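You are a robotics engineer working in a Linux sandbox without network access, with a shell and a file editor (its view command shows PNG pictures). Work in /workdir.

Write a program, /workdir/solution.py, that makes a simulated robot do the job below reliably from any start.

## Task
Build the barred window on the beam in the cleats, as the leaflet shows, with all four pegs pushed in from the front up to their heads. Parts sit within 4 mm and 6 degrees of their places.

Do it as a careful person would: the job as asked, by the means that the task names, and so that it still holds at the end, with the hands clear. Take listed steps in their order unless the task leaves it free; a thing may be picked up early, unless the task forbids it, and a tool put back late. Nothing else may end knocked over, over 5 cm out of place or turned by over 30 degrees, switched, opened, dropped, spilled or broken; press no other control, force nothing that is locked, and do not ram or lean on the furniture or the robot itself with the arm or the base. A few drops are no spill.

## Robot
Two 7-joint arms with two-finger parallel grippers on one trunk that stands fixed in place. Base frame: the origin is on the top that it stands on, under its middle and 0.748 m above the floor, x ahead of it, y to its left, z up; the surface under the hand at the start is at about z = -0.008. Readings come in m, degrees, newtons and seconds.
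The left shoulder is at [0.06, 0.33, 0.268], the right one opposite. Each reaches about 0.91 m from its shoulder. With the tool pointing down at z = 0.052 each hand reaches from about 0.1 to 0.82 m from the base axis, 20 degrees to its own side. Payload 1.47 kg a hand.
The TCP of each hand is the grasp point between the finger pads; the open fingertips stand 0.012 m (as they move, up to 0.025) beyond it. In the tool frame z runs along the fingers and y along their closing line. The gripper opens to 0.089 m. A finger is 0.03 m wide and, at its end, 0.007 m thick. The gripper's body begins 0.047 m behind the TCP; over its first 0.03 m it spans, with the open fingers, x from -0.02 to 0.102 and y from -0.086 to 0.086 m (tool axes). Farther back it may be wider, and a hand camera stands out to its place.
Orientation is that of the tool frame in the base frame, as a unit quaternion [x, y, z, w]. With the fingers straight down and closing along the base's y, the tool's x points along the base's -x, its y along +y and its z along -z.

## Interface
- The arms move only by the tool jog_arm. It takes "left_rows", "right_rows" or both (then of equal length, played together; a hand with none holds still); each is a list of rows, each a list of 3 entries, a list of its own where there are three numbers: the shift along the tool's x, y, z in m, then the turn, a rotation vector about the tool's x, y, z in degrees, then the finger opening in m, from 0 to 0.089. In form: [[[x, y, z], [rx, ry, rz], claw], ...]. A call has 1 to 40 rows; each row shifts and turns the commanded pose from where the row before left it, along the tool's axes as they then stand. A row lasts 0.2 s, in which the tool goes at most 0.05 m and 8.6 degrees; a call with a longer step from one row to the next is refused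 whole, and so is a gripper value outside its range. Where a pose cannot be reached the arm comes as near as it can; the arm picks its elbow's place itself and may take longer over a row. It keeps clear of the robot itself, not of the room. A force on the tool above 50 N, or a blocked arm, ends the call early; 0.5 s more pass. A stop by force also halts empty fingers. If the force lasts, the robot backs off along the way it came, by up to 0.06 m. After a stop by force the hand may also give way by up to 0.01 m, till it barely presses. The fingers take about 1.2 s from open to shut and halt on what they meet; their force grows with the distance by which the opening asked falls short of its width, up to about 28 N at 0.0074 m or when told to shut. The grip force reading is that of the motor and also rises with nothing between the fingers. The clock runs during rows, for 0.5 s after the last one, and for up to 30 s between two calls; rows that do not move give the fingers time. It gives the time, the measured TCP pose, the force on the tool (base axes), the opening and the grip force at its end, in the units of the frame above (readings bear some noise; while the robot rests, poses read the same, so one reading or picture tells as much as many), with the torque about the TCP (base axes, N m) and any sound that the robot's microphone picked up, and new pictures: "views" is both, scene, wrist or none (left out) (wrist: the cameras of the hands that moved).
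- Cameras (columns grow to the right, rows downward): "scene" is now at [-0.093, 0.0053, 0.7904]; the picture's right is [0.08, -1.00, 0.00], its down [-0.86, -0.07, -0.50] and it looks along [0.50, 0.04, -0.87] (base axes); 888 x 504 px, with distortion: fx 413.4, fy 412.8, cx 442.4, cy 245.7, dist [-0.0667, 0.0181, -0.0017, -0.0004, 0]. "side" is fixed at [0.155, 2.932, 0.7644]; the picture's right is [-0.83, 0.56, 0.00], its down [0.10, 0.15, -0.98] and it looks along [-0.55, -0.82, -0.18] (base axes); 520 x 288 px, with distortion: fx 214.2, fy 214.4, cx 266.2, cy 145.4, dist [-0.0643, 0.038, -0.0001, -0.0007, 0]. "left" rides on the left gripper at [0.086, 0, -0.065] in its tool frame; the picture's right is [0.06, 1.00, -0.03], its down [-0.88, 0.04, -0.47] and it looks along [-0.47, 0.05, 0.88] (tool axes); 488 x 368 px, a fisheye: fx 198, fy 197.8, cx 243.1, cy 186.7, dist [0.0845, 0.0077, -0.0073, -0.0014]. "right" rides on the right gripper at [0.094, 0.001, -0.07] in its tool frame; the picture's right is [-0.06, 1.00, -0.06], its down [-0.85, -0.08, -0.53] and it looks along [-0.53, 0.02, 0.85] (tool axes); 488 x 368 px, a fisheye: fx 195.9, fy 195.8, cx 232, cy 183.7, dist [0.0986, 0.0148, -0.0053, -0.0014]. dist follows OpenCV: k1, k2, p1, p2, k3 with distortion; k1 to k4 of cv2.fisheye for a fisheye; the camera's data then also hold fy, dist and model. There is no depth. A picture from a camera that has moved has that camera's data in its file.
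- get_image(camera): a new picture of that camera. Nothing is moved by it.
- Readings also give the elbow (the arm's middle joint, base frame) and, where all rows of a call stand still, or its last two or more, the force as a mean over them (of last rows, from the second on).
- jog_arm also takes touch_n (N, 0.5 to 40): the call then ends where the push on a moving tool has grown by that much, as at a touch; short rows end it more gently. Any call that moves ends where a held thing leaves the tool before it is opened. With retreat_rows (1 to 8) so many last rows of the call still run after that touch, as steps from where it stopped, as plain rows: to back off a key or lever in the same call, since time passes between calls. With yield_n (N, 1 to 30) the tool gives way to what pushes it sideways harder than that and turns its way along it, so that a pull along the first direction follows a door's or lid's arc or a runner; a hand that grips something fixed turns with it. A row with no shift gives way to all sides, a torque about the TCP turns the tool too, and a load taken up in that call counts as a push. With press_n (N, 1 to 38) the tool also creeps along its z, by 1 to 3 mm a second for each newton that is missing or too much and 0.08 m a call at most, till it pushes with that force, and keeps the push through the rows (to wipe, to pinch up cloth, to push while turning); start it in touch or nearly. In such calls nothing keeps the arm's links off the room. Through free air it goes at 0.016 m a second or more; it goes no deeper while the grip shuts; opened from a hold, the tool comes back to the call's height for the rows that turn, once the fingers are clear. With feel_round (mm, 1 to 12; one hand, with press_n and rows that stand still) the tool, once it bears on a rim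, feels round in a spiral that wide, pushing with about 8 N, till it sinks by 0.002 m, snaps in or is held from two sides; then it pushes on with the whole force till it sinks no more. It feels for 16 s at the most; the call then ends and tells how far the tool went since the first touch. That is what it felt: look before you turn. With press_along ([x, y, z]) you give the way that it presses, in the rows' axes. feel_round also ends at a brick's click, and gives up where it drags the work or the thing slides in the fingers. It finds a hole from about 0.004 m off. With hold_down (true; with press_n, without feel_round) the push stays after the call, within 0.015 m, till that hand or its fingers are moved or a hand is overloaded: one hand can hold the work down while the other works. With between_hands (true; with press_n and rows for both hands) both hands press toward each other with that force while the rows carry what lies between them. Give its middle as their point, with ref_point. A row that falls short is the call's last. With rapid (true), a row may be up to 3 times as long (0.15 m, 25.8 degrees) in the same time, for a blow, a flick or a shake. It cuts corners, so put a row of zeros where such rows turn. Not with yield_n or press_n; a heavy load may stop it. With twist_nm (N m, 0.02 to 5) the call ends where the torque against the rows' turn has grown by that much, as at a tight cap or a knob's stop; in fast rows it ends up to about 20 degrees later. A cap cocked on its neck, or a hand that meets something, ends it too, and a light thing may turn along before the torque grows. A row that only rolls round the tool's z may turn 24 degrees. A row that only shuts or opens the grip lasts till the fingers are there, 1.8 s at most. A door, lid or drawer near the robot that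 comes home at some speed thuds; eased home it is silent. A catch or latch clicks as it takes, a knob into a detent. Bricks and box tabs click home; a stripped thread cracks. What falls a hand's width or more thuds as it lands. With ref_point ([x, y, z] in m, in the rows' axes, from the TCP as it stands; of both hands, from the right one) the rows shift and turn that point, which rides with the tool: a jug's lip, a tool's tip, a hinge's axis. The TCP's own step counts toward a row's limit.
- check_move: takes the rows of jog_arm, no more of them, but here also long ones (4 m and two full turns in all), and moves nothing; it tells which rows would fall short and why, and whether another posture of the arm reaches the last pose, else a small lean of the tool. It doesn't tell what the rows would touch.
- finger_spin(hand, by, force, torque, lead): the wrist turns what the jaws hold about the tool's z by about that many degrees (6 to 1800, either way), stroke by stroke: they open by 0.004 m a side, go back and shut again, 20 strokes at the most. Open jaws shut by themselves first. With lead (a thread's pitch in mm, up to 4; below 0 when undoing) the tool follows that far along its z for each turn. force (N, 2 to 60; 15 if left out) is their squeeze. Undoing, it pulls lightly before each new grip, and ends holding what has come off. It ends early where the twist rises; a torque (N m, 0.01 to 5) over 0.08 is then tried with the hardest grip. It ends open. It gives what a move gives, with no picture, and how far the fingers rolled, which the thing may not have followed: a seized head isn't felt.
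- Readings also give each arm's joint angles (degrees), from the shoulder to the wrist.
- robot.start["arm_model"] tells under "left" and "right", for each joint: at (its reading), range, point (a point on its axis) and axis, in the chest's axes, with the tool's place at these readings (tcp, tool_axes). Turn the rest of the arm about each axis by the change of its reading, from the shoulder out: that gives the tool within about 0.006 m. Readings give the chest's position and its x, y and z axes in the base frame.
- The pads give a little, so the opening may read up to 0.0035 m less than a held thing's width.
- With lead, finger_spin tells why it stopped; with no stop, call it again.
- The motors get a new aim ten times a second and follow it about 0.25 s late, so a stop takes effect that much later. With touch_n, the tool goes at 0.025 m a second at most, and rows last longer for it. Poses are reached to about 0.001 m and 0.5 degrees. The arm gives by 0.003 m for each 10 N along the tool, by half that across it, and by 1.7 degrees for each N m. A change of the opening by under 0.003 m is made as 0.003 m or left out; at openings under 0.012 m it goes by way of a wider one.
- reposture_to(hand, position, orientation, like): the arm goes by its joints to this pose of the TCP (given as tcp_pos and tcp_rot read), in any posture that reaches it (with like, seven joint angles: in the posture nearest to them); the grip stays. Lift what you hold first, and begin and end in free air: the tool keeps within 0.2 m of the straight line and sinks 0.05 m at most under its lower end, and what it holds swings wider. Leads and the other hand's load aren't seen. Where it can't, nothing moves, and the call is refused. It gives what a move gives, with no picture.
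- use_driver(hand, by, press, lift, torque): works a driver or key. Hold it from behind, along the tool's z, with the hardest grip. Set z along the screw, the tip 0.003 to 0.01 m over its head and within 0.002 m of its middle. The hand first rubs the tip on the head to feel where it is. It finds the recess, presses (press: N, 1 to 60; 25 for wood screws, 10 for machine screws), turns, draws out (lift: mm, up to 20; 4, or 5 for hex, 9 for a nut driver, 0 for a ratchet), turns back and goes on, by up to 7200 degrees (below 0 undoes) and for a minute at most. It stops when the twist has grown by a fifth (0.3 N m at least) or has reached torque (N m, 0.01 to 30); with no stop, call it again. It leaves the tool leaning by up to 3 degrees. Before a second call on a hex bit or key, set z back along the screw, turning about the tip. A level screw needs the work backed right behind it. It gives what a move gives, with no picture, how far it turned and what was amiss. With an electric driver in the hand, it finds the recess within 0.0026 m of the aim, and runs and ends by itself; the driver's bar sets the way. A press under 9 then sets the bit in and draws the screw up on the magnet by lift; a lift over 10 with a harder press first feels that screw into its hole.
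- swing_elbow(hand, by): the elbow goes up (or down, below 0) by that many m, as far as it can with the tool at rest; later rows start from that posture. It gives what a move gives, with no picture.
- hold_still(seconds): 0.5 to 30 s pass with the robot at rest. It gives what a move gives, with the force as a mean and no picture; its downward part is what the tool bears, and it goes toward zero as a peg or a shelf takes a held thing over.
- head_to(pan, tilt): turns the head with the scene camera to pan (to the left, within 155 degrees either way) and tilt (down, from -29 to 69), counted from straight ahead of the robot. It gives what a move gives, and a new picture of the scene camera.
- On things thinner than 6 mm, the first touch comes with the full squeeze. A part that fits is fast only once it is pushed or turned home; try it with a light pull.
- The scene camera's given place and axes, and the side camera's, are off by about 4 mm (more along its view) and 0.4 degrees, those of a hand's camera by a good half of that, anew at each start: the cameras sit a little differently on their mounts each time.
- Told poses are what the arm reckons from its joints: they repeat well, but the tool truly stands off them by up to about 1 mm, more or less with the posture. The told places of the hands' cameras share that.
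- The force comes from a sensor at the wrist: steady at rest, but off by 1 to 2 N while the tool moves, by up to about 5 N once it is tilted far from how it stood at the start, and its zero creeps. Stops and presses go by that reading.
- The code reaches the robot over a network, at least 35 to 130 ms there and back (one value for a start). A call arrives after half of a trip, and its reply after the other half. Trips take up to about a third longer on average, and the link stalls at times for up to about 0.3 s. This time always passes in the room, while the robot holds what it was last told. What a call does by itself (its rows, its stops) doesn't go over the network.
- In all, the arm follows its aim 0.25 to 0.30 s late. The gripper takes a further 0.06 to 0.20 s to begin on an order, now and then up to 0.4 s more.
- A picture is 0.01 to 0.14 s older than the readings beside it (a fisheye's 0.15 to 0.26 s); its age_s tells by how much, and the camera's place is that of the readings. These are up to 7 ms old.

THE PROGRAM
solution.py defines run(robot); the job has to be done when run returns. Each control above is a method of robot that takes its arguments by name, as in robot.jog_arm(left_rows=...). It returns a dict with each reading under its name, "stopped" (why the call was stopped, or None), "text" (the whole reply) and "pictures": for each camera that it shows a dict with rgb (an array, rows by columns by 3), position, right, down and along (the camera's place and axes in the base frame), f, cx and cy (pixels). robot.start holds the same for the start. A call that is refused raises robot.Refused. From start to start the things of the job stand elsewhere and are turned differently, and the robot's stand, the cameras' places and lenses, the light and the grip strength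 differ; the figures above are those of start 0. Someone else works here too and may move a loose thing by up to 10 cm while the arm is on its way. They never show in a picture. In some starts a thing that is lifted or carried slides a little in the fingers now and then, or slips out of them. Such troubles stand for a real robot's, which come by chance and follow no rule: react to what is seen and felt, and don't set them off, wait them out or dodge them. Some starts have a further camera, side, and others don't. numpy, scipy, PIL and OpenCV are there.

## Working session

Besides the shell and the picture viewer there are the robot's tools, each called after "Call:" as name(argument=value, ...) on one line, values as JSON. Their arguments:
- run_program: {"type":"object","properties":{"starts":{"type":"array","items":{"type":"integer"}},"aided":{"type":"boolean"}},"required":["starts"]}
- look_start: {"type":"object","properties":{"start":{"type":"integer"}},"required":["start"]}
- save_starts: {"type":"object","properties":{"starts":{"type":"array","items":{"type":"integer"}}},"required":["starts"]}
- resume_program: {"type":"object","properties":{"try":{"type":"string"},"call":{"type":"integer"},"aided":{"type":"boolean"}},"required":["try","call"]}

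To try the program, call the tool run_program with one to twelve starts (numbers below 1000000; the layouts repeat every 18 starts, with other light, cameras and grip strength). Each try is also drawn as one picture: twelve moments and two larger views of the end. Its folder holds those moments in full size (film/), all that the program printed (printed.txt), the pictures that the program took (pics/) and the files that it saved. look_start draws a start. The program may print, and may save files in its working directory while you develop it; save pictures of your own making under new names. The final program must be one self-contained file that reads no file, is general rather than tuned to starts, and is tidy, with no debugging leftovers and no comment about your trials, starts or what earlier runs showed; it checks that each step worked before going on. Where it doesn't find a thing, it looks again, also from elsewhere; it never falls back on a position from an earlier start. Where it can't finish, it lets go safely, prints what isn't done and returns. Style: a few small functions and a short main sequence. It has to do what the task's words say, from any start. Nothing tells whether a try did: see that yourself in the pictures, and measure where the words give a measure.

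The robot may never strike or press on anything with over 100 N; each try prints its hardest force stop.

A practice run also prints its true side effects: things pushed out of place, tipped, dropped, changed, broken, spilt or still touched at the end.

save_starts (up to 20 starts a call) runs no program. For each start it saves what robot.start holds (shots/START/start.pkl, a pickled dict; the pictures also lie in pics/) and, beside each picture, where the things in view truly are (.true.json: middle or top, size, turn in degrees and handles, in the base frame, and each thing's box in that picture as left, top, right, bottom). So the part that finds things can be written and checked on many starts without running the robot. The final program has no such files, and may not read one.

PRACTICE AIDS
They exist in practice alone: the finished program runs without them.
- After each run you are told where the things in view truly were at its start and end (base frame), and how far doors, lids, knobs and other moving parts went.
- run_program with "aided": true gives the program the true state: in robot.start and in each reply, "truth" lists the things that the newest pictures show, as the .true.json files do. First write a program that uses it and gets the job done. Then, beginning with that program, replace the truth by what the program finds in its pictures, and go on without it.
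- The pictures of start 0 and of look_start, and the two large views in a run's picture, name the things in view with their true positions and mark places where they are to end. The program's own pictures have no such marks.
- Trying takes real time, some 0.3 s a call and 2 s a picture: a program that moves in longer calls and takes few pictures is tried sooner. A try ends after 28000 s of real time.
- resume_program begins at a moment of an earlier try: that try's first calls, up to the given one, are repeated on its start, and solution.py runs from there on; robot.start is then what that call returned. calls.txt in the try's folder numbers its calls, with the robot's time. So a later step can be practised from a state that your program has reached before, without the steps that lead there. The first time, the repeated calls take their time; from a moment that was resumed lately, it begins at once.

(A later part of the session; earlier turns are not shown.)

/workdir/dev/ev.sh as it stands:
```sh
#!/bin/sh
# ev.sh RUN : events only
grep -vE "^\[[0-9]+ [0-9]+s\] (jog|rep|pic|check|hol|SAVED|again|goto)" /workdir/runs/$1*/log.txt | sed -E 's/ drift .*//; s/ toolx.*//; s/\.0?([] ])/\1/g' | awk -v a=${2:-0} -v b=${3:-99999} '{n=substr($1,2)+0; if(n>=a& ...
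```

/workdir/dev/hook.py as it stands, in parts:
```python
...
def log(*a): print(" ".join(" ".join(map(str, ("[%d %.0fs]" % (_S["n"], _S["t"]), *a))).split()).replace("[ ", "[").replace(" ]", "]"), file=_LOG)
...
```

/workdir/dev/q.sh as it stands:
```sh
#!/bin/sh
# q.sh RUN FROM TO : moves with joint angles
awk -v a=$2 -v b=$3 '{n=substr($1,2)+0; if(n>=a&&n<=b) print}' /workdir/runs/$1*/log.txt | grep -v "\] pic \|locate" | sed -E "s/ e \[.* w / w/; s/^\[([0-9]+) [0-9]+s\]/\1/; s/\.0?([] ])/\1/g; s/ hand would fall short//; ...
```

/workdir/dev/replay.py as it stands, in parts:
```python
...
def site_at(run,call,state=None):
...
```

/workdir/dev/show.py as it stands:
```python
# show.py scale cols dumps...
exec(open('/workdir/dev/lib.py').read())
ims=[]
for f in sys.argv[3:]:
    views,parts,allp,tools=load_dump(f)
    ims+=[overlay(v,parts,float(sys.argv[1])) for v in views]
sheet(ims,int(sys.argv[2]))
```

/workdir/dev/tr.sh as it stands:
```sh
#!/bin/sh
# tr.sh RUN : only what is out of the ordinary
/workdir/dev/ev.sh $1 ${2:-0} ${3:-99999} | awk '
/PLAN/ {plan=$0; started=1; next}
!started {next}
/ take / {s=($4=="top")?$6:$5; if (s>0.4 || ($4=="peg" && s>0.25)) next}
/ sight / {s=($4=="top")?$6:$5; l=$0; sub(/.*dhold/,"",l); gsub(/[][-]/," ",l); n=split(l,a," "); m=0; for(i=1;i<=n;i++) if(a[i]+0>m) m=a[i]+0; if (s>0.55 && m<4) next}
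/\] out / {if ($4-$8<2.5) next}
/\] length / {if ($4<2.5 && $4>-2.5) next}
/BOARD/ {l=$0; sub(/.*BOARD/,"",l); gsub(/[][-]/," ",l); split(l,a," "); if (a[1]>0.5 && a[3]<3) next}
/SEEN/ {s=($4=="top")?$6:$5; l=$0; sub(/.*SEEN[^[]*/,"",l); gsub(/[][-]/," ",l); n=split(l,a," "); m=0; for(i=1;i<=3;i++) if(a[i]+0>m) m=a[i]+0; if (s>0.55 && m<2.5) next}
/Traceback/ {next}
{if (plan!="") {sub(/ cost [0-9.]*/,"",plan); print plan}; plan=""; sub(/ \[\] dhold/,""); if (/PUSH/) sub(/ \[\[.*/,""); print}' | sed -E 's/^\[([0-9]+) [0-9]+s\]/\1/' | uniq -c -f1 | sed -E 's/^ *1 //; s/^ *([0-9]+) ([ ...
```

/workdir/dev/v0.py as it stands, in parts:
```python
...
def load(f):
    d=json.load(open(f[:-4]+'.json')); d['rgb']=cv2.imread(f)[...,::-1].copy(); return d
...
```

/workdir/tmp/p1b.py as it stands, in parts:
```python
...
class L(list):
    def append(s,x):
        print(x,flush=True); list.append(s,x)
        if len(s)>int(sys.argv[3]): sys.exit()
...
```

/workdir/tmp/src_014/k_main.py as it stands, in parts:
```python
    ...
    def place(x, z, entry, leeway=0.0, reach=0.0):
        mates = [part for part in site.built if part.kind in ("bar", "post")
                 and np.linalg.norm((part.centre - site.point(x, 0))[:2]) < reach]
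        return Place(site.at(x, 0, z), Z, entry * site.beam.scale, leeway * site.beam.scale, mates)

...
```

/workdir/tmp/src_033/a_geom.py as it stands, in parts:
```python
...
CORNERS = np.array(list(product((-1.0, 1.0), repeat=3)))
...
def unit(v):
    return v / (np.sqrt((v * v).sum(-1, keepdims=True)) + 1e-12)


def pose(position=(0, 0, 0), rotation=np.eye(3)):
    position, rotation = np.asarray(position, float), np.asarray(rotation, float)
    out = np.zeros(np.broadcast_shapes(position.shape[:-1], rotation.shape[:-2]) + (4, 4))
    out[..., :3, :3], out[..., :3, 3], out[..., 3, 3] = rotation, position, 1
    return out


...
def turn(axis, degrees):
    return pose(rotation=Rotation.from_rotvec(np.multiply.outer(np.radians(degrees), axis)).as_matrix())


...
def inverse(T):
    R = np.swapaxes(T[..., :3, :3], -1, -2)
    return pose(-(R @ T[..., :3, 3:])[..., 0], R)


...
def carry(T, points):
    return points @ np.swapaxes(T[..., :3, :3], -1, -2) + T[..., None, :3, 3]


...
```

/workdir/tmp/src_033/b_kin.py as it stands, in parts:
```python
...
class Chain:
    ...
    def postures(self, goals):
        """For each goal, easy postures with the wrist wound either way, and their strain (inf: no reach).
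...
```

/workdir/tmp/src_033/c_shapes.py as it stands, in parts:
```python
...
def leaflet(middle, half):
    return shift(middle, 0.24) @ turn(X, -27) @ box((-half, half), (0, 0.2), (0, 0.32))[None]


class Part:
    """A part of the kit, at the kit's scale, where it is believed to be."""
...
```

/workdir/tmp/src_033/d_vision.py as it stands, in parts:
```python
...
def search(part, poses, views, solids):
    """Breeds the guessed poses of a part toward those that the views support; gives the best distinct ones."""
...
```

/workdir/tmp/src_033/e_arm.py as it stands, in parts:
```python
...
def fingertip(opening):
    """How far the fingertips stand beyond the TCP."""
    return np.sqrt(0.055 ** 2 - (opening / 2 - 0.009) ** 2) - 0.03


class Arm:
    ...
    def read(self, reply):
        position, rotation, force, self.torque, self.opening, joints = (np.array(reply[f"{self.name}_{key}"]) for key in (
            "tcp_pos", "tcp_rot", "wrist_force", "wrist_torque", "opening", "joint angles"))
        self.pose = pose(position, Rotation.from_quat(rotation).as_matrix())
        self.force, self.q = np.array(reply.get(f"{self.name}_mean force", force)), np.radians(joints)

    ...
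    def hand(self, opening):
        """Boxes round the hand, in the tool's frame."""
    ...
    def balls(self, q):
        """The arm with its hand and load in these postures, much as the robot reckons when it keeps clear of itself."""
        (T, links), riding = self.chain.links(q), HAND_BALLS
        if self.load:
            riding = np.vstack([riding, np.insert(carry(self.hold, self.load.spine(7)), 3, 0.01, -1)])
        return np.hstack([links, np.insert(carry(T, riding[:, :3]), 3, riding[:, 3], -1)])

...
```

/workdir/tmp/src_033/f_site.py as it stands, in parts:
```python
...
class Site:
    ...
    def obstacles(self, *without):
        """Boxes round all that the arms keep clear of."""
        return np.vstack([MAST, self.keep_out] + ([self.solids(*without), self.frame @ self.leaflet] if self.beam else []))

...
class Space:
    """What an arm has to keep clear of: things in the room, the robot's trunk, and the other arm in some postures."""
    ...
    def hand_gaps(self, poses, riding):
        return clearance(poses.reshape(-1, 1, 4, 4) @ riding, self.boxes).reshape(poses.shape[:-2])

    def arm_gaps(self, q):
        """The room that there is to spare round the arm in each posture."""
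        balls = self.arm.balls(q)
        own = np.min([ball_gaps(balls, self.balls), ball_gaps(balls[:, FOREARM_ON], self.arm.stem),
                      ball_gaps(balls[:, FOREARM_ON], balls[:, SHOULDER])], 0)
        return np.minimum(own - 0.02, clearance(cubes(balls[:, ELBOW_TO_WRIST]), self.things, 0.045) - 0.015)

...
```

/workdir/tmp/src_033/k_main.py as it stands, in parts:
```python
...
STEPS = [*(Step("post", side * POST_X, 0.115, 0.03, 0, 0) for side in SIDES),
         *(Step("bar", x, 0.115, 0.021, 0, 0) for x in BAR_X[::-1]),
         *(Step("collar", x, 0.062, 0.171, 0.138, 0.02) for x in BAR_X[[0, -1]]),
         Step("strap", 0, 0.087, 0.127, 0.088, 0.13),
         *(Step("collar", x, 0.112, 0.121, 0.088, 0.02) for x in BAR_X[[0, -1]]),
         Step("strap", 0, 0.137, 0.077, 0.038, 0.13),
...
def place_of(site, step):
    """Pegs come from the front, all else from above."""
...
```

```bash
cd /workdir && cat dev/lib.py | head -20; dev/q.sh 033_start91 1000 1019 150; cat > tmp/pp.py <<'E'
exec(open('/workdir/dev/replay.py').read())
site=site_at('033_start91',1019)
W=inverse(site.beam.pose)
print('beam',site.beam.pose[:3,3],site.beam.pose[:3,0],site.beam.scale)
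print('feet',[carry(W,a.stem[:1,:3]) for a in site.arms], 'mast',W[:3,3])
print([(p.kind,(W@p.pose)[:3,3].round(3)) for p in site.loose])
step=STEPS[15]; place=place_of(site,step); part=Part('peg',pose(0.017*place.out)@place.seat,site.beam.scale)
face = place.seat[:3, 3] + (part.corners @ place.seat[:3, :3].T @ place.out).max() * place.out
run_up = ((part.centre - place.seat[:3, 3]) @ place.out + 0.012) * place.out
point=face
spin, tilt, roll = np.array(list(product(range(0, 360, 10), (10, 25, 35, 45, 60, 70, 76,80,84), range(0, 360, 90)))).T
outward = pose(rotation=Rotation.align_vectors(unit(run_up), Z)[0].as_matrix())
turned = outward @ turn(Z, spin) @ turn(Y, 180 - tilt) @ turn(Z, roll)
tips = carry(turned, CORNERS * (0.014, 0.006, 0) + (fingertip(0) - 0.003) * Z)
leading = tips @ unit(run_up) < (tips @ unit(run_up)).min(1, keepdims=True) + 1e-4
tools = pose(point - tips.mean(1, where=leading[..., None])) @ turned
for arm in site.arms:
    space = Space(site, arm, site.obstacles(part))
    g=space.hand_gaps(np.array([tools,pose(run_up)@tools]),arm.hand(0))
    ok=g.min(0)>0.001
    print(arm.name,ok.sum())
    q,s=arm.chain.postures((pose(run_up)@tools)[ok])
    for k,i in enumerate(np.nonzero(ok)[0]):
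        j=s[k].argmin()
        print(tilt[i],roll[i],(W@tools[i])[:3,2].round(2),(g[:,i]*1000).round(),s[k].round(1),np.degrees(q[k,j]).round(),space.arm_gaps(q[k,j][None]).round(3))
E
OMP_NUM_THREADS=1 python tmp/pp.py
```

```text
import glob,pickle,time,types,sys,os
exec(compile(''.join(open(f).read() for f in sorted(glob.glob('/workdir/src/*.py'))),'SRC','exec'))
sys.path.insert(0,'/workdir/dev')
import truth as TR
np.set_printoptions(precision=4,suppress=True,linewidth=200)
def mkviews(dumps,arms=None):
    arms=arms or {n:types.SimpleNamespace(name=n,camera_error=np.zeros(6)) for n in ('left','right')}
    return [View(d['picture'],arms[d['arm']],d['hands']) for d in dumps],arms
def load_survey(d):
    D=pickle.load(open(d+'/survey.pkl','rb')); far,arms=mkviews(D['views']); close,_=mkviews(D['close'],arms)
    beam=Part('beam',*D['beam'])
    fit([(beam,beam.pose,spread(8,(0,0,2)))],far,reaches=(5,4,3,2),calibrate=True)
    sup=fit([(beam,beam.pose,spread(8,(0,0,2)))],far+close,reaches=(6,4,3,2,1.5,1.5),calibrate=True)
    return far,close,arms,beam,sup[0]
COL={'beam':(0,255,0),'top beam':(0,255,255),'post':(255,255,0),'bar':(0,0,255),'collar':(255,0,255),'strap':(255,128,0),'peg':(0,0,255)}
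def overlay(v,parts,k=2,boxes=(),gamma=0.8,label=''):
    im=cv2.resize((255*(v.picture['rgb'][...,::-1]/255.)**gamma).astype(np.uint8),None,fx=k,fy=k,interpolation=cv2.INTER_CUBIC)
    cores=np.vstack([p.cores() for p in parts]) if parts else NO_BOXES
    for p in parts:
        pts=v.match(p,v.eye,cores,1.5)[0]
1000 sight peg 0.62 [] dhold [1 -0.6 1.3] [-0.1 -1.7 0.4] drift [[0 0 0]]
1001 jog left 3 p [-189.4 -79.9 46.8] t51 w15 q [-71 -3 21 164 27 68 -170]
1002 jog left 6 {'touch_n': 6} p [-179.9 -73.1 47.1] t52 w15 q [-71 -6 19 167 34 67 -169]
1003 jog left 12 {'touch_n': 3} p [-179.9 -70.8 47.3] t52 w15 q [-71 -6 19 167 34 67 -169] stopped in row 3 (left hand): TOUCH
1004 jog left 1 {'touch_n': 40} p [-179.6 -70.7 46.5] t52 w15 q [-71 -6 20 167 34 67 -169]
1005 jog left 1 {'touch_n': 40} p [-179.9 -68.6 46.9] t52 w15 q [-71 -5 20 167 34 67 -168]
1006 jog left 1 {'touch_n': 40} p [-179.9 -65.3 47.5] t52 w15 q [-70 -5 20 166 34 67 -168]
1007 jog left 1 {'touch_n': 40} p [-180 -62.6 47.3] t52 w15 q [-70 -4 20 166 34 67 -168]
1008 jog left 1 {'touch_n': 40} p [-180.2 -59.8 47.2] t52 w15 q [-70 -4 20 166 35 67 -168]
1009 jog left 1 {'touch_n': 40} p [-180 -56.7 47.2] t52 w15 q [-69 -4 20 165 35 67 -167]
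1010 jog left 1 {'touch_n': 40} p [-180 -53.8 47.6] t52 w15 q [-69 -4 21 165 36 67 -167]
1011 jog left 1 {'touch_n': 40} p [-180.2 -51.1 47.7] t52 w15 q [-69 -3 21 164 36 67 -166]
1012 jog left 1 {'touch_n': 40} p [-180.4 -47.9 47.4] t52 w15 q [-69 -3 21 164 36 67 -166]
1013 jog left 1 {'touch_n': 40} p [-180.3 -48.3 47.2] t52 w15 q [-69 -3 21 164 36 67 -167]
1013 out 16.1 of 46 goal 18 15
1014 jog left 1 p [-181.4 -49 47] t52 w22.7 q [-69 -3 21 164 36 67 -167]
1015 jog left 7 p [-190.8 -81.4 55.2] t52 w23.1 q [-72 -7 16 167 30 70 -169]
1015 goto left 0.7 0.7 575 768
1017 jog left 7 p [-242.8 -113.9 68.9] t55 w23.1 q [-85 -5 3 163 24 75 -170]
1018 goto right 0.2 0.9 305 224
1019 BOARD 0.7 [-0.1 0.5] 0.0
1019 SEEN peg 0.66 [0.3 -17.3 -0.5] [0.2 0.5 0.4]
1019 PUSH left 4.2 [[-0.18 0.97 0.16] [0.73 0.24 -0.64]]
1019 goto right 0 0 100 138
beam [0.2771 0.1659 0.0045] [ 0.0155 -0.9999 -0.    ] 0.9617592423486153
feet [array([[-0.1675, -0.2144,  0.0155]]), array([[ 0.4924, -0.2247,  0.0155]])] mast [ 0.1616 -0.2797 -0.0045]
[('peg', array([-0.095, -0.097,  0.006])), ('peg', array([ 0.1  , -0.104,  0.008])), ('peg', array([ 0.044, -0.097,  0.007])), ('peg', array([-0.004, -0.082,  0.008]))]
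left 15
60 270 [-0.76  0.5  -0.42] [5. 5.] [0.6 1.8] [  78.    9.    4.  170.  -41.   66. -165.] [-0.013]
60 270 [-0.67  0.5  -0.55] [5. 2.] [1.  0.6] [ 85.  40.  12. 157. 137. -48.  42.] [-0.017]
80 0 [ 0.48  0.17 -0.86] [8. 4.] [1.9 2.4] [  44.  -78.  -81.  173.  120.  -54. -147.] [0.004]
84 0 [ 0.48  0.1  -0.87] [ 1. 12.] [1.8 2.4] [  50.  -78.  -82.  171.  120.  -56. -144.] [0.004]
76 0 [ 0.61  0.24 -0.75] [8. 2.] [2.  1.7] [-136.   47.   73.  161.  158.  -34.  149.] [0.002]
76 90 [ 0.61  0.24 -0.75] [3. 8.] [1.6 1.9] [-135.   49.   76.  160.  156.  -34.   65.] [-0.006]
80 0 [ 0.62  0.17 -0.76] [6. 9.] [1.9 1.9] [-115.  -77.   81.  178.   76.  118. -109.] [-0.049]
80 90 [ 0.62  0.17 -0.76] [2. 9.] [1.6 2.1] [-130.   49.   76.  158.  155.  -36.   70.] [-0.001]
84 0 [ 0.63  0.1  -0.77] [ 3. 14.] [1.5 1.5] [-102.  -46.   64.  178.   63.   87.  -96.] [-0.035]
70 90 [ 0.71  0.34 -0.62] [4. 4.] [1.4 2.1] [-137.   57.   61.  155.  158.  -38.   52.] [-0.013]
76 0 [ 0.73  0.24 -0.64] [8. 8.] [0.8 0.8] [-65. -12.   1. 177.  39.  61. -90.] [0.014]
76 90 [ 0.73  0.24 -0.64] [4. 4.] [1.5 1.8] [-128.   55.   61.  152.  161.  -40.   54.] [-0.004]
80 0 [ 0.74  0.17 -0.64] [ 6. 10.] [0.6 0.6] [-60. -11.  -0. 176.  37.  61. -87.] [0.022]
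80 90 [ 0.74  0.17 -0.64] [2. 4.] [1.5 1.9] [ -32.  -12.  -29.  175.   33.   58. -172.] [0.002]
84 0 [ 0.75  0.1  -0.65] [ 3. 10.] [0.5 0.5] [-57. -10.  -0. 174.  35.  62. -83.] [0.03]
right 15
60 270 [-0.76  0.5  -0.42] [5. 5.] [0.  0.6] [ 91.  57.   1. 109.  40. -54. -26.] [-0.024]
60 270 [-0.67  0.5  -0.55] [5. 2.] [0.1 0.5] [ 98.  52.  -5. 108.  52. -40. -38.] [-0.023]
80 0 [ 0.48  0.17 -0.86] [8. 4.] [inf inf] [ 90.  70. -16.  38.  -0.  91.  77.] [-0.05]
84 0 [ 0.48  0.1  -0.87] [1. 7.] [inf inf] [ 87.  70. -12.  38.  -0.  92.  77.] [-0.034]
76 0 [ 0.61  0.24 -0.75] [8. 2.] [inf inf] [ 92.  71. -18.  38.  -4.  95.  75.] [-0.076]
76 90 [ 0.61  0.24 -0.75] [3. 8.] [inf inf] [  72.   72.   43.   38.  -56.  104. -172.] [-0.032]
80 0 [ 0.62  0.17 -0.76] [6. 9.] [inf inf] [ 89.  70. -13.  38.  -5.  95.  76.] [-0.059]
80 90 [ 0.62  0.17 -0.76] [2. 9.] [inf inf] [  65.   79.   64.   38.  -71.  111. -172.] [-0.014]
84 0 [ 0.63  0.1  -0.77] [ 3. 14.] [inf inf] [86. 69. -8. 38. -6. 95. 78.] [-0.041]
70 90 [ 0.71  0.34 -0.62] [4. 4.] [inf inf] [  79.   72.   31.   38.  -53.  109. -172.] [-0.074]
76 0 [ 0.73  0.24 -0.64] [8. 8.] [inf inf] [ 93.  71. -15.  38.  -9.  97.  73.] [-0.083]
76 90 [ 0.73  0.24 -0.64] [4. 4.] [inf inf] [  75.   72.   35.   38.  -51.  109. -172.] [-0.049]
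80 0 [ 0.74  0.17 -0.64] [ 6. 10.] [inf inf] [ 89.  70.  -8.  38. -12.  98.  76.] [-0.067]
80 90 [ 0.74  0.17 -0.64] [2. 4.] [inf inf] [  72.   72.   42.   38.  -52.  109. -172.] [-0.032]
84 0 [ 0.75  0.1  -0.65] [ 3. 10.] [inf inf] [ 86.  69.  -5.  38. -11.  99.  77.] [-0.049]
```

```bash
cd /workdir && cat > tmp/ck.py <<'E'
import re,glob,collections
C=collections.Counter(); ex=collections.defaultdict(list)
for f in sorted(glob.glob('runs/0[23][0-9]_*/log.txt')):
    seq=[]; prev=''
    L=open(f).read().split('\n')
    for k,l in enumerate(L):
        w=l.split()
        if len(w)<3: continue
        if w[2]=='check' and 'fall short' in l:
            rows=re.search(r'short: row ([\d, ]+)',l); n=max(map(int,re.findall(r'\d+',rows[1]))) if rows else 0
            final=n>2 or prev=='rep'
            if final: seq.append(('noclear' if 'no clear' in l else 'another')+('+lean' if 'it does' in l else ''))
        elif w[2] not in('jog','rep','check'):
            if seq:
                key=(seq[0],'NOWAY' if w[2]=='NOWAY' else 'ok'); C[key]+=1; ex[key].append(f[5:-8]+w[0])
            seq=[]
        prev=w[2]
for k in sorted(C): print(k,C[k],ex[k][:6])
E
python tmp/ck.py; dev/q.sh 033_start91 555 566 200; dev/q.sh 033_start91 705 712 200
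```

```text
('another', 'NOWAY') 20 ['028_start58[867', '029_start52[861', '029_start52[948', '029_start52[968', '029_start52[1086', '029_start53[827']
('another', 'ok') 46 ['020_start31[799', '021_start38[260', '021_start38[513', '021_start39[215', '021_start40[484', '021_start40[610']
('noclear', 'ok') 1 ['033_start84[624']
('noclear+lean', 'NOWAY') 44 ['026_start40[807', '026_start40[872', '026_start40[879', '026_start40[929', '026_start40[983', '026_start40[1029']
('noclear+lean', 'ok') 34 ['021_start36[85', '021_start36[107', '021_start36[129', '021_start36[151', '021_start36[169', '021_start36[186']
555 jog left 1 p [-247.7 154.2 132.3] t21 w24.5 q [-15 -14 -6 150 30 39 -139]
556 jog left 23 {'touch_n': 6} p [-248.3 154.9 43.8] t21 w24.5 q [-11 2 -7 151 49 26 -158]
557 jog left 1 p [-248.5 154.7 44] t21 w4.6 q [-11 2 -7 151 49 26 -158]
558 jog left 1 p [-248.5 154.8 44] t21 w24.8 q [-11 2 -7 151 49 27 -158]
559 jog left 19 {'touch_n': 10} p [-248.6 155.9 134.5] t21 w24.8 q [-14 -14 -7 150 30 40 -139]
559 TROUBLE the fingers missed a bar
559 goto right 0 0 96 135
559 goto left 0 0.1 1716 891
561 jog left 11 p [-182.4 107.6 247.4] t2 w24.8 q [-10 -32 6 142 2 68 -148]
562 goto left 0 0.9 1736 913
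563 goto left 0 0.2 1911 1019
565 jog left 16 p [-340.1 92.4 179] t53 w24.8 q [-31 11 -23 120 35 95 -151] stopped in row 15 (left hand): the force on the tool passed its limit at 56 N (the readings are from after the stop); the co
565 TROUBLE the arm was stopped on its way
565 goto right 0 0 96 135
565 goto left 0 0.1 1727 867
705 jog right 1 p [145.5 162.9 95.9] t2 w37.1 q [36 20 7 113 -1 49 -47]
706 jog right 16 {'touch_n': 6} p [145.2 162.4 36.3] t2 w37.1 q [36 26 7 115 -2 40 -46]
707 jog right 1 p [145.2 162.4 36.4] t2 w24.1 q [36 26 7 115 -2 40 -46]
708 jog right 6 p [145.2 162.2 96.5] t2 w24.1 q [35 20 8 113 -1 49 -46]
708 goto left 0 0 164 270
710 jog right 6 p [145.1 161.8 229.1] t2 w0 q [34 11 9 103 0 68 -47] stopped in row 4 (right hand): the held thing left the tool; the commanded pose is now the measured one ['heard: thud']
710 TROUBLE the arm was stopped on its way
711 jog right 1 p [145 162 229.1] t2 w0 q [34 11 9 103 0 68 -47]
711 goto right 0 0 100 138
```

```bash
cd /workdir && for s in 84 80; do echo == $s; dev/tr.sh 033_start$s | grep -v locate | head -60; done
```

```text
== 84
568 PLAN collar right from [.411 -.007 .023] to [-.105 0 .109] tilts 0 0
587 NOWAY left [127 -23 2 165 -45 107 153] [.03 .03]
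755 PLAN peg right from [-.098 -.109 .007] to [-.161 -.032 .023] tilts 20 20
819 SEEN peg .7 [-.7 -15.5 .4] [1 -.2 .4]
819 PUSH right .9
868 PLAN peg left from [.029 -.101 .008] to [.161 -.032 .023] tilts 20 20
915 SEEN peg .7 [-.7 -9.4 -.8] [1.7 .7 -1.5]
915 PUSH left .8
962 TROUBLE the arm was stopped on its way
969 PLAN peg right from [.069 -.087 .008] to [-.161 -.032 .201] tilts 11 12
1022 SEEN peg .73 [-.5 -19.6 -1] [1.6 .3 1.6]
1022 PUSH right .8
1080 PLAN peg right from [-.014 -.081 .008] to [.161 -.032 .201] tilts 15 12
1138 SEEN peg .7 [.3 -14 .4] [-0 -1 .2]
1138 PUSH left .7
== 80
78 PLAN post right from [.368 .049 .054] to [-.163 0 .113] tilts 67 30
90 TROUBLE the fingers missed a post
154 PLAN post right from [.366 .051 .054] to [-.163 0 .113] tilts 69 30
168 TROUBLE the fingers missed a post
225 PLAN post right from [.367 .051 .054] to [-.163 0 .113] tilts 69 30
239 TROUBLE the fingers missed a post
313 PLAN post right from [.366 .051 .054] to [-.163 0 .113] tilts 69 30
327 TROUBLE the fingers missed a post
398 PLAN post left from [.425 .032 .103] to [-.163 0 .113] tilts 0 0
928 PLAN collar left from [.342 -.081 .021] to [.106 0 .061] tilts 1 0
956 sight collar .72 [-3.5 -1 -1.7] [-.9 4 0]
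1217 PLAN peg left from [-.023 -.096 .006] to [-.163 -.033 .024] tilts 50 52
1239 NOWAY right [97 38 -16 115 41 -19 -13] [-.001 .022]
1246 sight peg .67 [4.4 1 -.6] [1.1 -6.1 1]
1246 TROUBLE the peg can't be brought to its place as it is held
1276 PLAN peg right from [-.086 -.105 .006] to [.465 .203 -.001] tilts 12 12
1282 NOWAY right [79 42 -2 92 -11 38 68] [.03 .022]
1282 TROUBLE there is no free way
1282 PLAN peg left from [-.086 -.105 .006] to [-.45 -.144 -.001] tilts 12 12
1283 NOWAY left [51 -11 -7 169 145 -23 -85] [.03 .022]
1283 TROUBLE there is no free way
1283 PLAN peg right from [-.086 -.105 .006] to [.504 .098 -.001] tilts 4 0
1317 NOWAY right [74 46 1 83 3 49 -126] [.03 .002]
1317 TROUBLE there is no free way
1317 PLAN peg right from [-.086 -.105 .006] to [.571 .08 -.001] tilts 12 12
1344 NOWAY right [-10 0 -0 156 29 25 70] [-.006 .03]
1344 TROUBLE the peg can't be brought to its place as it is held
1348 NOWAY right [13 9 -1 144 -17 28 -78] [-.006 .03]
1351 NOWAY right [1 5 1 151 18 20 115] [-.006 .03]
1354 NOWAY right [2 1 0 154 -18 26 -73] [-.006 .03]
1354 NOWAY right [51 31 -1 106 -8 49 -44] [-.006 .004]
1354 NOWAY right [51 31 -1 106 -7 49 -44] [-.006 .004]
1357 NOWAY right [4 -9 -1 166 21 20 96] [-.006 .03]
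1360 NOWAY right [54 6 -48 152 14 18 172] [-.006 .03]
1421 PLAN peg left from [.505 .061 -.001] to [-.163 -.033 .024] tilts 52 52
1463 SEEN peg .76 [1.1 -18.8 .7] [.2 .1 .4]
1463 PUSH left 1.6
1521 PLAN peg right from [.081 -.098 .009] to [.163 -.033 .024] tilts 16 20
1546 sight peg .74 [-.9 .4 3.7] [.8 -5.7 -.4]
1587 SEEN peg .6 [0 -21.6 .6] [0 -.3 .5]
1587 PUSH right .9
1662 PLAN peg left from [.184 -.162 -0] to [-.163 -.033 .203] tilts 5 0
1730 SEEN peg .75 [3.3 -16.4 -.7] [2.1 .8 1.7]
1730 PUSH left .8
1788 BOARD .66 [1.8 3.9] .84
1788 PLAN peg right from [.053 .073 .009] to [.163 -.033 .203] tilts 17 12
1843 SEEN peg .69 [-.1 -18.1 -.3] [1.1 .8 .1]
1843 PUSH right .7
1894 NOWAY left [49 -34 -0 136 8 65 147] [.03 .028]
1894 NOWAY left [110 -59 -36 138 -37 78 -158] [.03 .026]
1894 NOWAY left [11 -61 21 145 29 71 154] [.03 .01]
1894 NOWAY left [55 -0 0 104 -9 85 138] [.03 .027]
1894 NOWAY left [36 -50 3 148 14 59 153] [.03 .027]
```

```bash
cd /workdir && dev/q.sh 033_start84 955 969 260; echo; dev/q.sh 033_start80 78 92 150; dev/ev.sh 033_start80 0 160 | cut -c1-110 | grep -v "locate \(peg\|collar\|strap\)"; ls runs/033_start80 | grep -E "^[tl]_0[0-3]"
```

```text
955 jog left 3 {'touch_n': 40} p [162.5 -61.3 35.1] t45 w0 q [70 32 9 114 -63 59 -134]
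956 jog left 2 p [160.9 -80.4 33.8] t45 w0 q [71 33 10 114 -62 60 -133]
956 goto left 0.1 0.1 974 601
958 jog left 17 p [143.7 -81.5 116.1] t44 w0 q [70 12 7 130 -68 48 -55]
959 goto right 0.1 0.9 634 823
961 jog right 4 p [613.1 -630.7 503.2] t0 w0 q [-113 -1 -8 71 0 109 -1]
962 rep right 0 p [656.7 -503.7 498.9] t10 w4.8 q [-103 -6 -5 78 9 111 -20] stopped (right hand): the force on the tool passed its limit at 58 N (the readings are from after the stop); the commanded pose is now the measured one ['stopped (right hand): the forc
962 TROUBLE the arm was stopped on its way
962 goto left 0.1 -0.2 985 602
963 goto right 0.2 0.8 657 831
965 jog right 1 p [649.7 -502.4 502.5] t9 w0 q [-103 -7 -5 78 8 112 -20]
966 rep right 0 p [318.6 -86.2 505.3] t50 w0 q [-10 -25 -15 106 41 123 -108]
968 jog right 12 p [255.9 -80.8 61.7] t50 w0 q [-4 -1 -6 159 55 61 -157]
969 BOARD 0.68 [-0.3 0.2] 0.21
969 SEEN peg 0.71 [-0.5 -0.3 -0.4] [0.9 -2.8 0.4]
969 SAVED 17
969 PLAN peg right cost 2 from [0.069 -0.087 0.008] to [-0.161 -0.032 0.201] tilts 11 12 toolx [-0 -1 -0.2] [60 3 -0 152 -24 28 -70] [75 11 -1 106 -12 58 -112]
969 goto left 0.3 0 191 265

78 again bar 0.5547691875009069
78 again bar 0.5474128473486496
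78 again bar 0.48646218013392395
78 again bar 0.5287581313456037
78 again bar 0.5811138160694814
78 again bar 0.6034272467547778
78 again top beam 0.772286964846826
78 again post 0.641742498679493
78 SAVED 0
78 PLAN post right cost 1 from [0.368 0.049 0.054] to [-0.163 0 0.113] tilts 67 30 toolx [0.9 -0 -0.5] [6 47 2 87 28 107 105] [64 41 3 76 16 36 147]
78 goto left 0 0 148 249
79 jog right 1 p [51.2 -14.5 267.4] t5 w62.1 q [70 14 -11 92 8 72 107]
81 jog right 3 p [51.7 -14.5 371.7] t5 w62.1 q [68 16 -10 72 8 90 108]
82 rep right 0 p [360.2 105.4 371.8] t67 w62.1 q [4 30 3 67 40 139 128]
84 jog right 7 p [359.7 105.1 168.7] t67 w62.1 q [7 38 1 86 30 116 109]
85 take post 0.54 [-1.1 1.1 -0.5] 0.3
86 jog right 1 p [358.6 103.9 168.9] t67 w62.1 q [7 38 1 87 30 116 109]
87 jog right 23 {'touch_n': 6} p [358.1 105.9 142.7] t67 w62.1 q [7 40 1 87 30 113 108] stopped in row 9 (right hand): TOUCH
88 jog right 1 p [358.6 105.4 143.3] t67 w62.1 q [7 40 1 87 30 113 108]
89 jog right 1 p [358.6 105.4 143.3] t67 w62.1 q [7 40 1 87 30 113 108]
90 jog right 19 {'touch_n': 10} p [358.9 103.5 232.8] t67 w62.1 q [6 33 1 84 32 122 114]
90 TROUBLE the fingers missed a post
90 goto left 0 0 198 341
90 goto right 0 0.1 2041 820
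92 jog right 22 p [306.3 -80.4 221] t39 w62.1 q [48 -34 27 151 -26 67 108]
[41 42s] locate top beam 0.79 [0.001 -0.008 1 -0.007 0.098 0.02]
[41 42s] locate post 0.65 [-0.004 -0.003 1 0.425 0.031 0.103]
[41 42s] locate post 0.17 [-0.999 0.003 0.038 0.129 0.087 0.074]
[78 99s] locate post 0.64 [-0.195 0.895 0.402 0.368 0.049 0.054]
[78 99s] PLAN post right cost 1 from [0.368 0.049 0.054] to [-0.163 0 0.113] tilts 67 30
[85 136s] take post 0.54 [-1.1 1.1 -0.5] 0.3
[90 146s] TROUBLE the fingers missed a post
[99 159s] locate post 0.29 [-0.155 0.969 0.192 0.366 0.059 0.055]
[109 176s] locate post 0.53 [-0.193 0.912 0.361 0.367 0.051 0.054]
[109 176s] locate post 0.53 [-0.193 0.912 0.361 0.367 0.051 0.054]
[121 199s] locate post 0.55 [0.193 -0.912 -0.363 0.366 0.051 0.054]
[154 244s] locate post 0.22 [0.998 0.016 -0.068 0.075 0.003 0.065]
[154 244s] locate post 0.2 [-0.893 0.134 0.43 0.68 -0.188 0.049]
[154 244s] PLAN post right cost 1.4 from [0.366 0.051 0.054] to [-0.163 0 0.113] tilts 69 30
l_0154.pkl
l_0225.pkl
l_0313.pkl
l_0398.pkl
t_0085.pkl
t_0163.pkl
t_0234.pkl
t_0322.pkl
```

```bash
cd /workdir && grep -E "^\[(56[1-5]) " runs/033_start91/log.txt | cut -c1-600; grep -E "^\[(96[1-2]) " runs/033_start84/log.txt | cut -c1-600; sed -i 's/0\[23\]\[0-9\]_/0[23][235-9]_/' tmp/ck.py; python tmp/ck.py
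```

```text
[561 924s] jog left 11 p [-182.4 107.6 247.4] t2 e [-0.4 1.5 1.5] [0.1 0.2 0.2] F [-0.2 0.5 -0.8] M [-0.08 -0.03 0.01] w 24.8 q [-10 -32 6 142 2 68 -148]
[562 924s] pic left
[562 924s] goto left 0.0 0.9 1736 913
[563 924s] pic left
[563 924s] goto left 0.0 0.2 1911 1019
[565 929s] jog left 16 p [-340.1 92.4 179.] t53 e [18. 9.4 15.6] [-0.7 1.5 -0.6] F [1.1 1.3 3.5] M [-0.11 -0.09 0.07] w 24.8 q [-31 11 -23 120 35 95 -151] stopped in row 15 (left hand): the force on the tool passed its limit at 56 N (the readings are from after the stop); the commanded pose is now the measured one
[565 929s] TROUBLE the arm was stopped on its way
[565 929s] goto right 0.0 0.0 96 135
[565 929s] goto left 0.0 0.1 1727 867
[961 1443s] jog right 4 p [613.1 -630.7 503.2] t0 e [-0.5 1.4 -0.5] [-0.1 -0.1 -0.1] F [-0.2 -1.1 -0.8] M [0.17 -0.02 -0.01] w 0.0 q [-113 -1 -8 71 0 109 -1]
[962 1445s] rep right 0 p [656.7 -503.7 498.9] t10 e [316.7 -439.9 -17.] [70.6 -16.5 160.] F [-0.4 -0.8 -0.7] M [0.14 -0.03 -0.] w 4.8 q [-103 -6 -5 78 9 111 -20] stopped (right hand): the force on the tool passed its limit at 58 N (the readings are from after the stop); the commanded pose is now the measured one ['stopped (right hand): the force on the tool passed its limit at 58 N (the readings are from after the stop); the commanded pose is now the measured one']
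[962 1445s] TROUBLE the arm was stopped on its way
[962 1445s] goto left 0.1 -0.2 985 602
('another', 'NOWAY') 20 ['028_start58[867', '029_start52[861', '029_start52[948', '029_start52[968', '029_start52[1086', '029_start53[827']
('another', 'ok') 26 ['026_start40[815', '027_start55[125', '028_start51[978', '028_start51[1206', '028_start58[134', '028_start58[873']
('noclear', 'ok') 1 ['033_start84[624']
('noclear+lean', 'NOWAY') 44 ['026_start40[807', '026_start40[872', '026_start40[879', '026_start40[929', '026_start40[983', '026_start40[1029']
```

```bash
cd /workdir; ls shots/12/pics runs/033_start84 | head -30; dev/q.sh 033_start84 868 875 150;  dev/q.sh 033_start84 915 925 150; python - <<'E'
import pickle,numpy as np,json,glob
st=pickle.load(open('runs/033_start84/state_0969.pkl','rb')); B=np.array(st['beam'][0][1])
for p in ([.613,-.63,.503,1],[.657,-.504,.499,1],[.657,-.44,.499,1]): print((B@p).round(3))
print(B.round(3))
for f in glob.glob('shots/12/pics/*.true.json'):
    d=json.load(open(f)); print(f,[ (t.get('name'),t.get('middle') or t.get('top')) for t in (d if isinstance(d,list) else d.get('things',[])) if not any(k in t.get('name','') for k in ('bar','peg','collar','post','strap'))])
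E
```

```text
runs/033_start84:
c_0118.pkl
c_0168.pkl
c_0224.pkl
c_0265.pkl
c_0311.pkl
c_0352.pkl
c_0394.pkl
c_0439.pkl
c_0484.pkl
c_0529.pkl
c_0568.pkl
c_0608.pkl
c_0655.pkl
c_0697.pkl
c_0755.pkl
c_0819.pkl
c_0868.pkl
c_0915.pkl
c_0969.pkl
c_1022.pkl
c_1080.pkl
c_1138.pkl
c_1176.pkl
calls.txt
film
film.png
log.txt
pics
printed.txt
868 BOARD 0.63 [0.2 1.7] 0.29
868 SEEN peg 0.78 [-0.4 0.3 0.3] [0.7 -0.3 0.2]
868 SAVED 16
868 PLAN peg left cost 2.5 from [0.029 -0.101 0.008] to [0.161 -0.032 0.023] tilts 20 20 toolx [-0 -0.9 -0.3] [73 10 -1 143 -35 36 -51] [71 24 -4 119 
868 goto right 0 0 145 248
870 jog right 6 p [-158.6 -71.2 381] t34 w0 q [71 -10 6 115 -22 48 -137]
871 rep right 0 p [529.7 13.8 380.8] t0 w0 q [-17 -10 -2 103 0 87 -59]
873 jog right 3 p [530.8 13.3 368.4] t0 w0 q [-17 -11 -2 106 0 85 -60]
874 jog left 1 p [-268 -2.1 84.5] t53 w28.4 q [-37 -4 7 158 38 72 -161]
915 BOARD 0.71 [-0.4 -0.2] 0.21
915 SEEN peg 0.7 [-0.7 -9.4 -0.8] [1.7 0.7 -1.5]
915 PUSH left 0.8 [[-1 -0 0.04] [-0.03 0.71 -0.71]]
915 goto right 0.1 0 151 259
917 jog right 10 p [377.7 -145.9 437.9] t64 w0 q [23 -26 -60 120 -142 -95 71]
918 rep right 0 p [613.4 -627.8 428.6] t0 w0 q [-116 -8 -4 93 -1 95 0]
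920 jog right 4 p [615.2 -624 369.2] t0 w0 q [-114 -11 -5 106 -1 85 1]
921 jog left 1 p [127.5 -79.7 122.7] t41 w0 q [71 8 5 132 -63 46 -57]
923 jog left 17 p [161.4 -82 34.4] t45 w0 q [72 32 9 113 -62 60 -134]
924 jog left 19 {'touch_n': 3} p [161.9 -70 35.1] t45 w0 q [71 32 9 114 -62 59 -134] stopped in row 9 (left hand): TOUCH
925 jog left 1 {'touch_n': 40} p [161.9 -69.6 35.1] t45 w0 q [71 32 9 114 -62 59 -134]
[-0.156 -0.693  0.502  1.   ]
[-0.023 -0.709  0.498  1.   ]
[ 0.039 -0.695  0.498  1.   ]
[[ 0.215  0.977 -0.     0.328]
 [-0.977  0.215  0.     0.041]
 [ 0.    -0.     1.    -0.001]
 [ 0.     0.     0.     1.   ]]
shots/12/pics/000_side.true.json [('teak top beam', None)]
shots/12/pics/000_scene.true.json [('teak top beam', None)]
shots/12/pics/000_right.true.json [('teak top beam', None)]
shots/12/pics/000_left.true.json [('teak top beam', None)]
```

View /workdir/runs/033_start84/film.png

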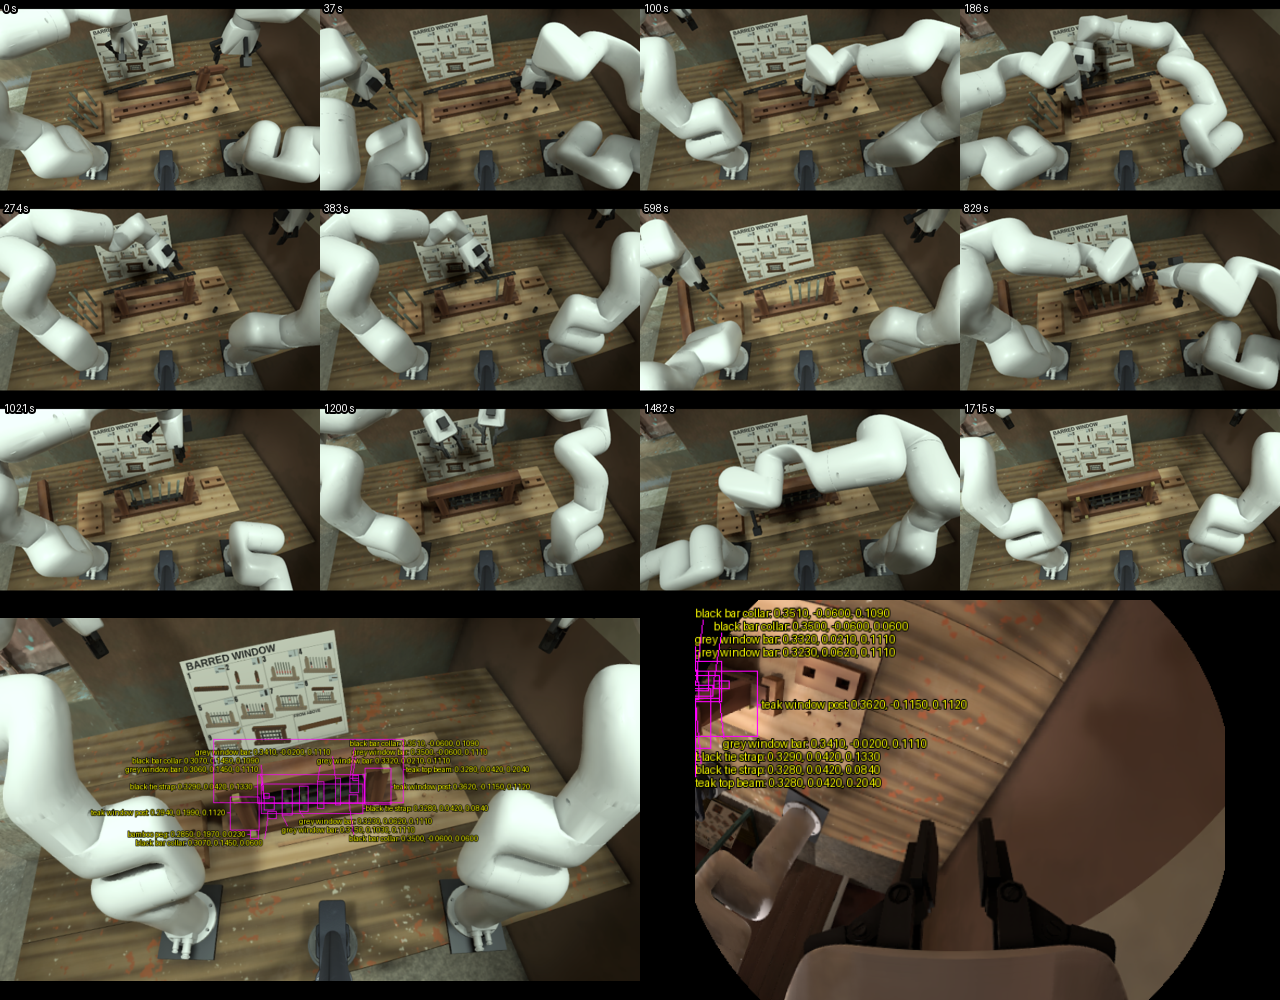

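```bash
cd /workdir && cat > tmp/pq.py <<'E'
exec(open('/workdir/dev/replay.py').read())
site=site_at('033_start91',565)
W=inverse(site.beam.pose); a=site.arms[0]
print((W@a.pose).round(3)); print('cam',(W@a.pose@a.mount)[:3,3]); print('leaflet',carry(site.leaflet[0],CORNERS).round(3)[[0,7]])
print([(p.kind,(W@p.pose)[:3,3].round(3)) for p in site.loose if p.kind in('bar','top beam','strap')])
print(carry(W,a.balls(a.q[None])[0][:,:3])[10:].round(3))
E
OMP_NUM_THREADS=1 python tmp/pq.py; dev/ev.sh 033_start91 540 620; ls runs/033_start91 | grep -E "^[tl]_0[56]"; grep -n "^56[3-6]" runs/033_start91/calls.txt | cut -c1-200; python dev/show.py 1 3 runs/033_start80/t_0085.pkl runs/033_start80/t_0163.pkl runs/033_start91/t_0554.pkl
```

```text
[[ 0.606  0.084  0.791 -0.341]
 [ 0.059 -0.996  0.061  0.092]
 [ 0.793  0.01  -0.609  0.178]
 [ 0.     0.     0.     1.   ]]
cam [-0.3407  0.0981  0.287 ]
leaflet [[-0.26   0.24   0.   ]
 [ 0.22   0.563  0.194]]
[('top beam', array([-0.539, -0.155,  0.016])), ('strap', array([-0.149,  0.16 ,  0.015])), ('strap', array([0.145, 0.162, 0.016])), ('bar', array([-0.179,  0.156,  0.021]))]
[[-0.279 -0.191  0.547]
 [-0.357 -0.118  0.559]
 [-0.34  -0.058  0.535]
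 [-0.378 -0.033  0.497]
 [-0.416 -0.007  0.458]
 [-0.454  0.018  0.42 ]
 [-0.493  0.044  0.381]
 [-0.502  0.003  0.364]
 [-0.53   0.077  0.324]
 [-0.491  0.08   0.293]
 [-0.451  0.083  0.263]
 [-0.42   0.086  0.239]
 [-0.392  0.135  0.214]
 [-0.384  0.041  0.215]
 [-0.368  0.09   0.199]
 [-0.341  0.092  0.178]
 [-0.345  0.093  0.303]]
[544 883s] SEEN bar 0.82 [-0 -0.1 -1.5] [-0.1 0.2 -0]
[544 883s] PLAN bar left cost 3.2 from [-0.179 0.156 0.021] to [-0.103 0 0.111] tilts 21 75
[554 907s] take bar 0.35 [-1.7 -0.5 -0] 0.1
[559 920s] TROUBLE the fingers missed a bar
[565 929s] TROUBLE the arm was stopped on its way
[576 943s] locate bar 0.37 [0.999 0 0.039 -0.136 0.249 0.001]
[576 943s] PLAN bar left cost 1 from [-0.372 0.062 0.096] to [-0.103 0 0.111] tilts 0 0
[583 955s] take bar 0.42 [-1.1 -2.7 -0.2] 0.2
[593 976s] sight bar 0.78 [] dhold [1.9 0.2 -0.9] [0.3 0.3 0]
[595 983s] length 0.2
[599 985s] sight bar 0.7 [] dhold [-2.8 -0.1 -0.3] [0 0.9 0]
[602 992s] out -1.1 of 20 goal 0 7
[613 1006s] SEEN bar 0.86 [-0 -0.2 -1] [0.1 0.1 -0]
[613 1006s] PLAN collar right cost 1.5 from [0.214 -0.083 0.021] to [-0.103 0 0.06] tilts 1 0
[620 1025s] take collar 0.76 [0.4 0.3 -0.1] 0.2
l_0576.pkl
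t_0554.pkl
t_0583.pkl
t_0620.pkl
t_0665.pkl
563:563 924.4 s get_image
564:564 925.0 s check_move
565:565 928.8 s jog_arm
566:566 929.4 s check_move
```

View /workdir/tmp/m.png

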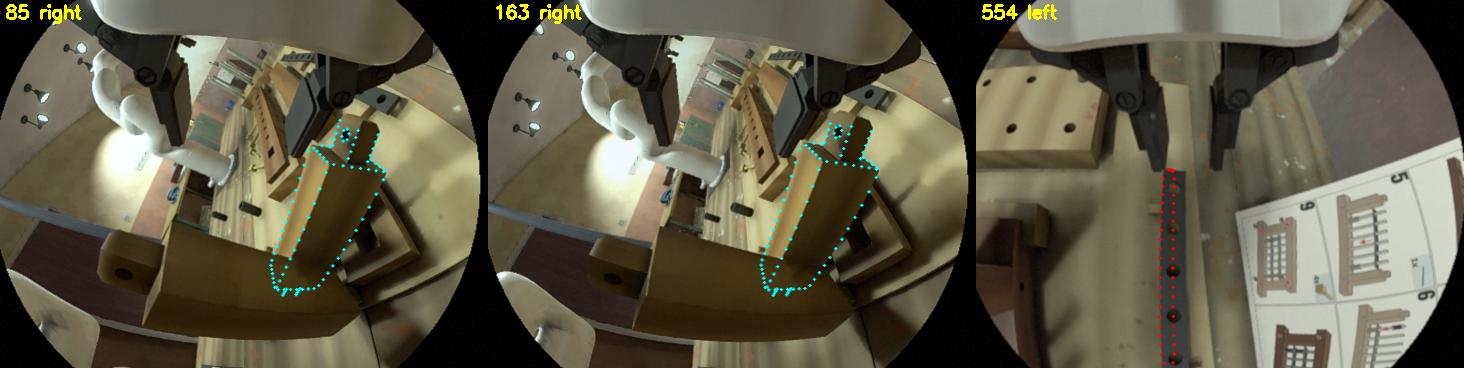

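```bash
cd /workdir && grep -E "again|locate" runs/033_start91/log.txt | head -30 | cut -c1-110; echo; for r in runs/02[6-9]_* runs/033_*; do [ -f $r/log.txt ] && echo -n "$(basename $r | sed 's/_start/:/') $(grep 'again bar' $r/log.txt | awk '{n++; if(m==""||$5<m)m=$5} END{printf "%d/%.2f", n, m}') | "; done; echo; grep -n "LIKELY" src/*.py
```

```text
[41 44s] locate top beam 0.77 [-0. 0.001 1. -0.002 0.097 0.019]
[41 44s] locate post 0.81 [-0.017 -1. 0.003 0.451 0.063 0.007]
[41 44s] locate post 0.85 [0.813 -0.583 -0. 0.3 0.19 0.016]
[75 103s] again bar 0.47793341297387926
[75 103s] again bar 0.48019284265086093
[75 103s] again bar 0.4622577099047191
[75 103s] again bar 0.421730508035122
[75 103s] again bar 0.439524097958554
[75 103s] again top beam 0.8190215933389191
[75 103s] again post 0.8104826174877506
[75 103s] again post 0.845827635918781
[75 103s] locate strap 0.71 [0.002 0.064 0.998 -0.149 0.16 0.015]
[75 103s] locate strap 0.67 [0.003 0.039 0.999 0.145 0.162 0.016]
[75 103s] locate bar 0.37 [0.167 -0.083 0.982 -0.396 0.075 0.092]
[75 103s] locate collar 0.71 [-0.007 0.011 1. 0.214 -0.083 0.021]
[75 103s] locate collar 0.72 [-0.008 -0.004 1. 0.352 -0.017 0.021]
[75 103s] locate collar 0.66 [0.003 0.023 1. 0.196 -0.199 0.014]
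[75 103s] locate collar 0.64 [0.004 0.004 1. 0.406 -0.104 0.022]
[75 103s] locate peg 0.48 [-0.017 -0.066 0.998 -0.095 -0.097 0.006]
[75 103s] locate peg 0.44 [-0.033 -0.053 0.998 0.1 -0.104 0.008]
[75 103s] locate peg 0.42 [0.027 -0.042 0.999 0.044 -0.097 0.007]
[75 103s] locate peg 0.42 [0.036 0.037 0.999 -0.004 -0.082 0.008]
[205 327s] locate bar 0.26 [-0.997 0.003 -0.081 -0.207 -0.127 0.005]
[218 348s] locate bar 0.27 [1. 0.001 0.012 -0.156 -0.127 0.014]
[218 348s] locate bar 0.53 [0.997 -0.075 0. -0.179 0.157 0.022]
[230 378s] locate bar 0.5 [-0.997 0.075 -0.002 -0.179 0.156 0.021]
[275 430s] locate bar 0.4 [0.018 -0.5 -0.866 -0.224 0.29 0.078]
[286 453s] locate bar 0.34 [1. 0.027 -0.001 -0.137 0.251 -0.001]
[286 453s] locate bar 0.35 [-0.022 0.483 0.876 0.185 0.302 0.075]
[303 490s] locate bar 0.33 [-0.013 0.497 0.868 0.186 0.302 0.076]

026:40 0/0.00 | 027:49 6/0.43 | 027:55 6/0.40 | 028:50 6/0.50 | 028:51 6/0.44 | 028:56 6/0.43 | 028:58 6/0.50 | 029:52 6/0.46 | 029:53 6/0.46 | 029:61 6/0.45 | 029:62 6/0.49 | 029:63 6/0.49 | 029:68 6/0.35 | 029:73 6/0.47 | 029:76 6/0.39 | 033:54 6/0.44 | 033:57 6/0.42 | 033:59 6/0.46 | 033:60 6/0.47 | 033:64 6/0.47 | 033:65 6/0.48 | 033:67 6/0.52 | 033:74 6/0.50 | 033:79 6/0.45 | 033:80 6/0.49 | 033:84 6/0.51 | 033:91 5/0.42 | 
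src/g_survey.py:13:SURE, LIKELY = 0.55, 0.38
src/g_survey.py:97:            and confirm(part, views, site.parts(), level(part, (3, 3, 1), 1.5)) > LIKELY - 0.08 * (kind == "post")]
src/g_survey.py:108:            if score < LIKELY:
src/g_survey.py:158:    if score > 0.8 * LIKELY:
```

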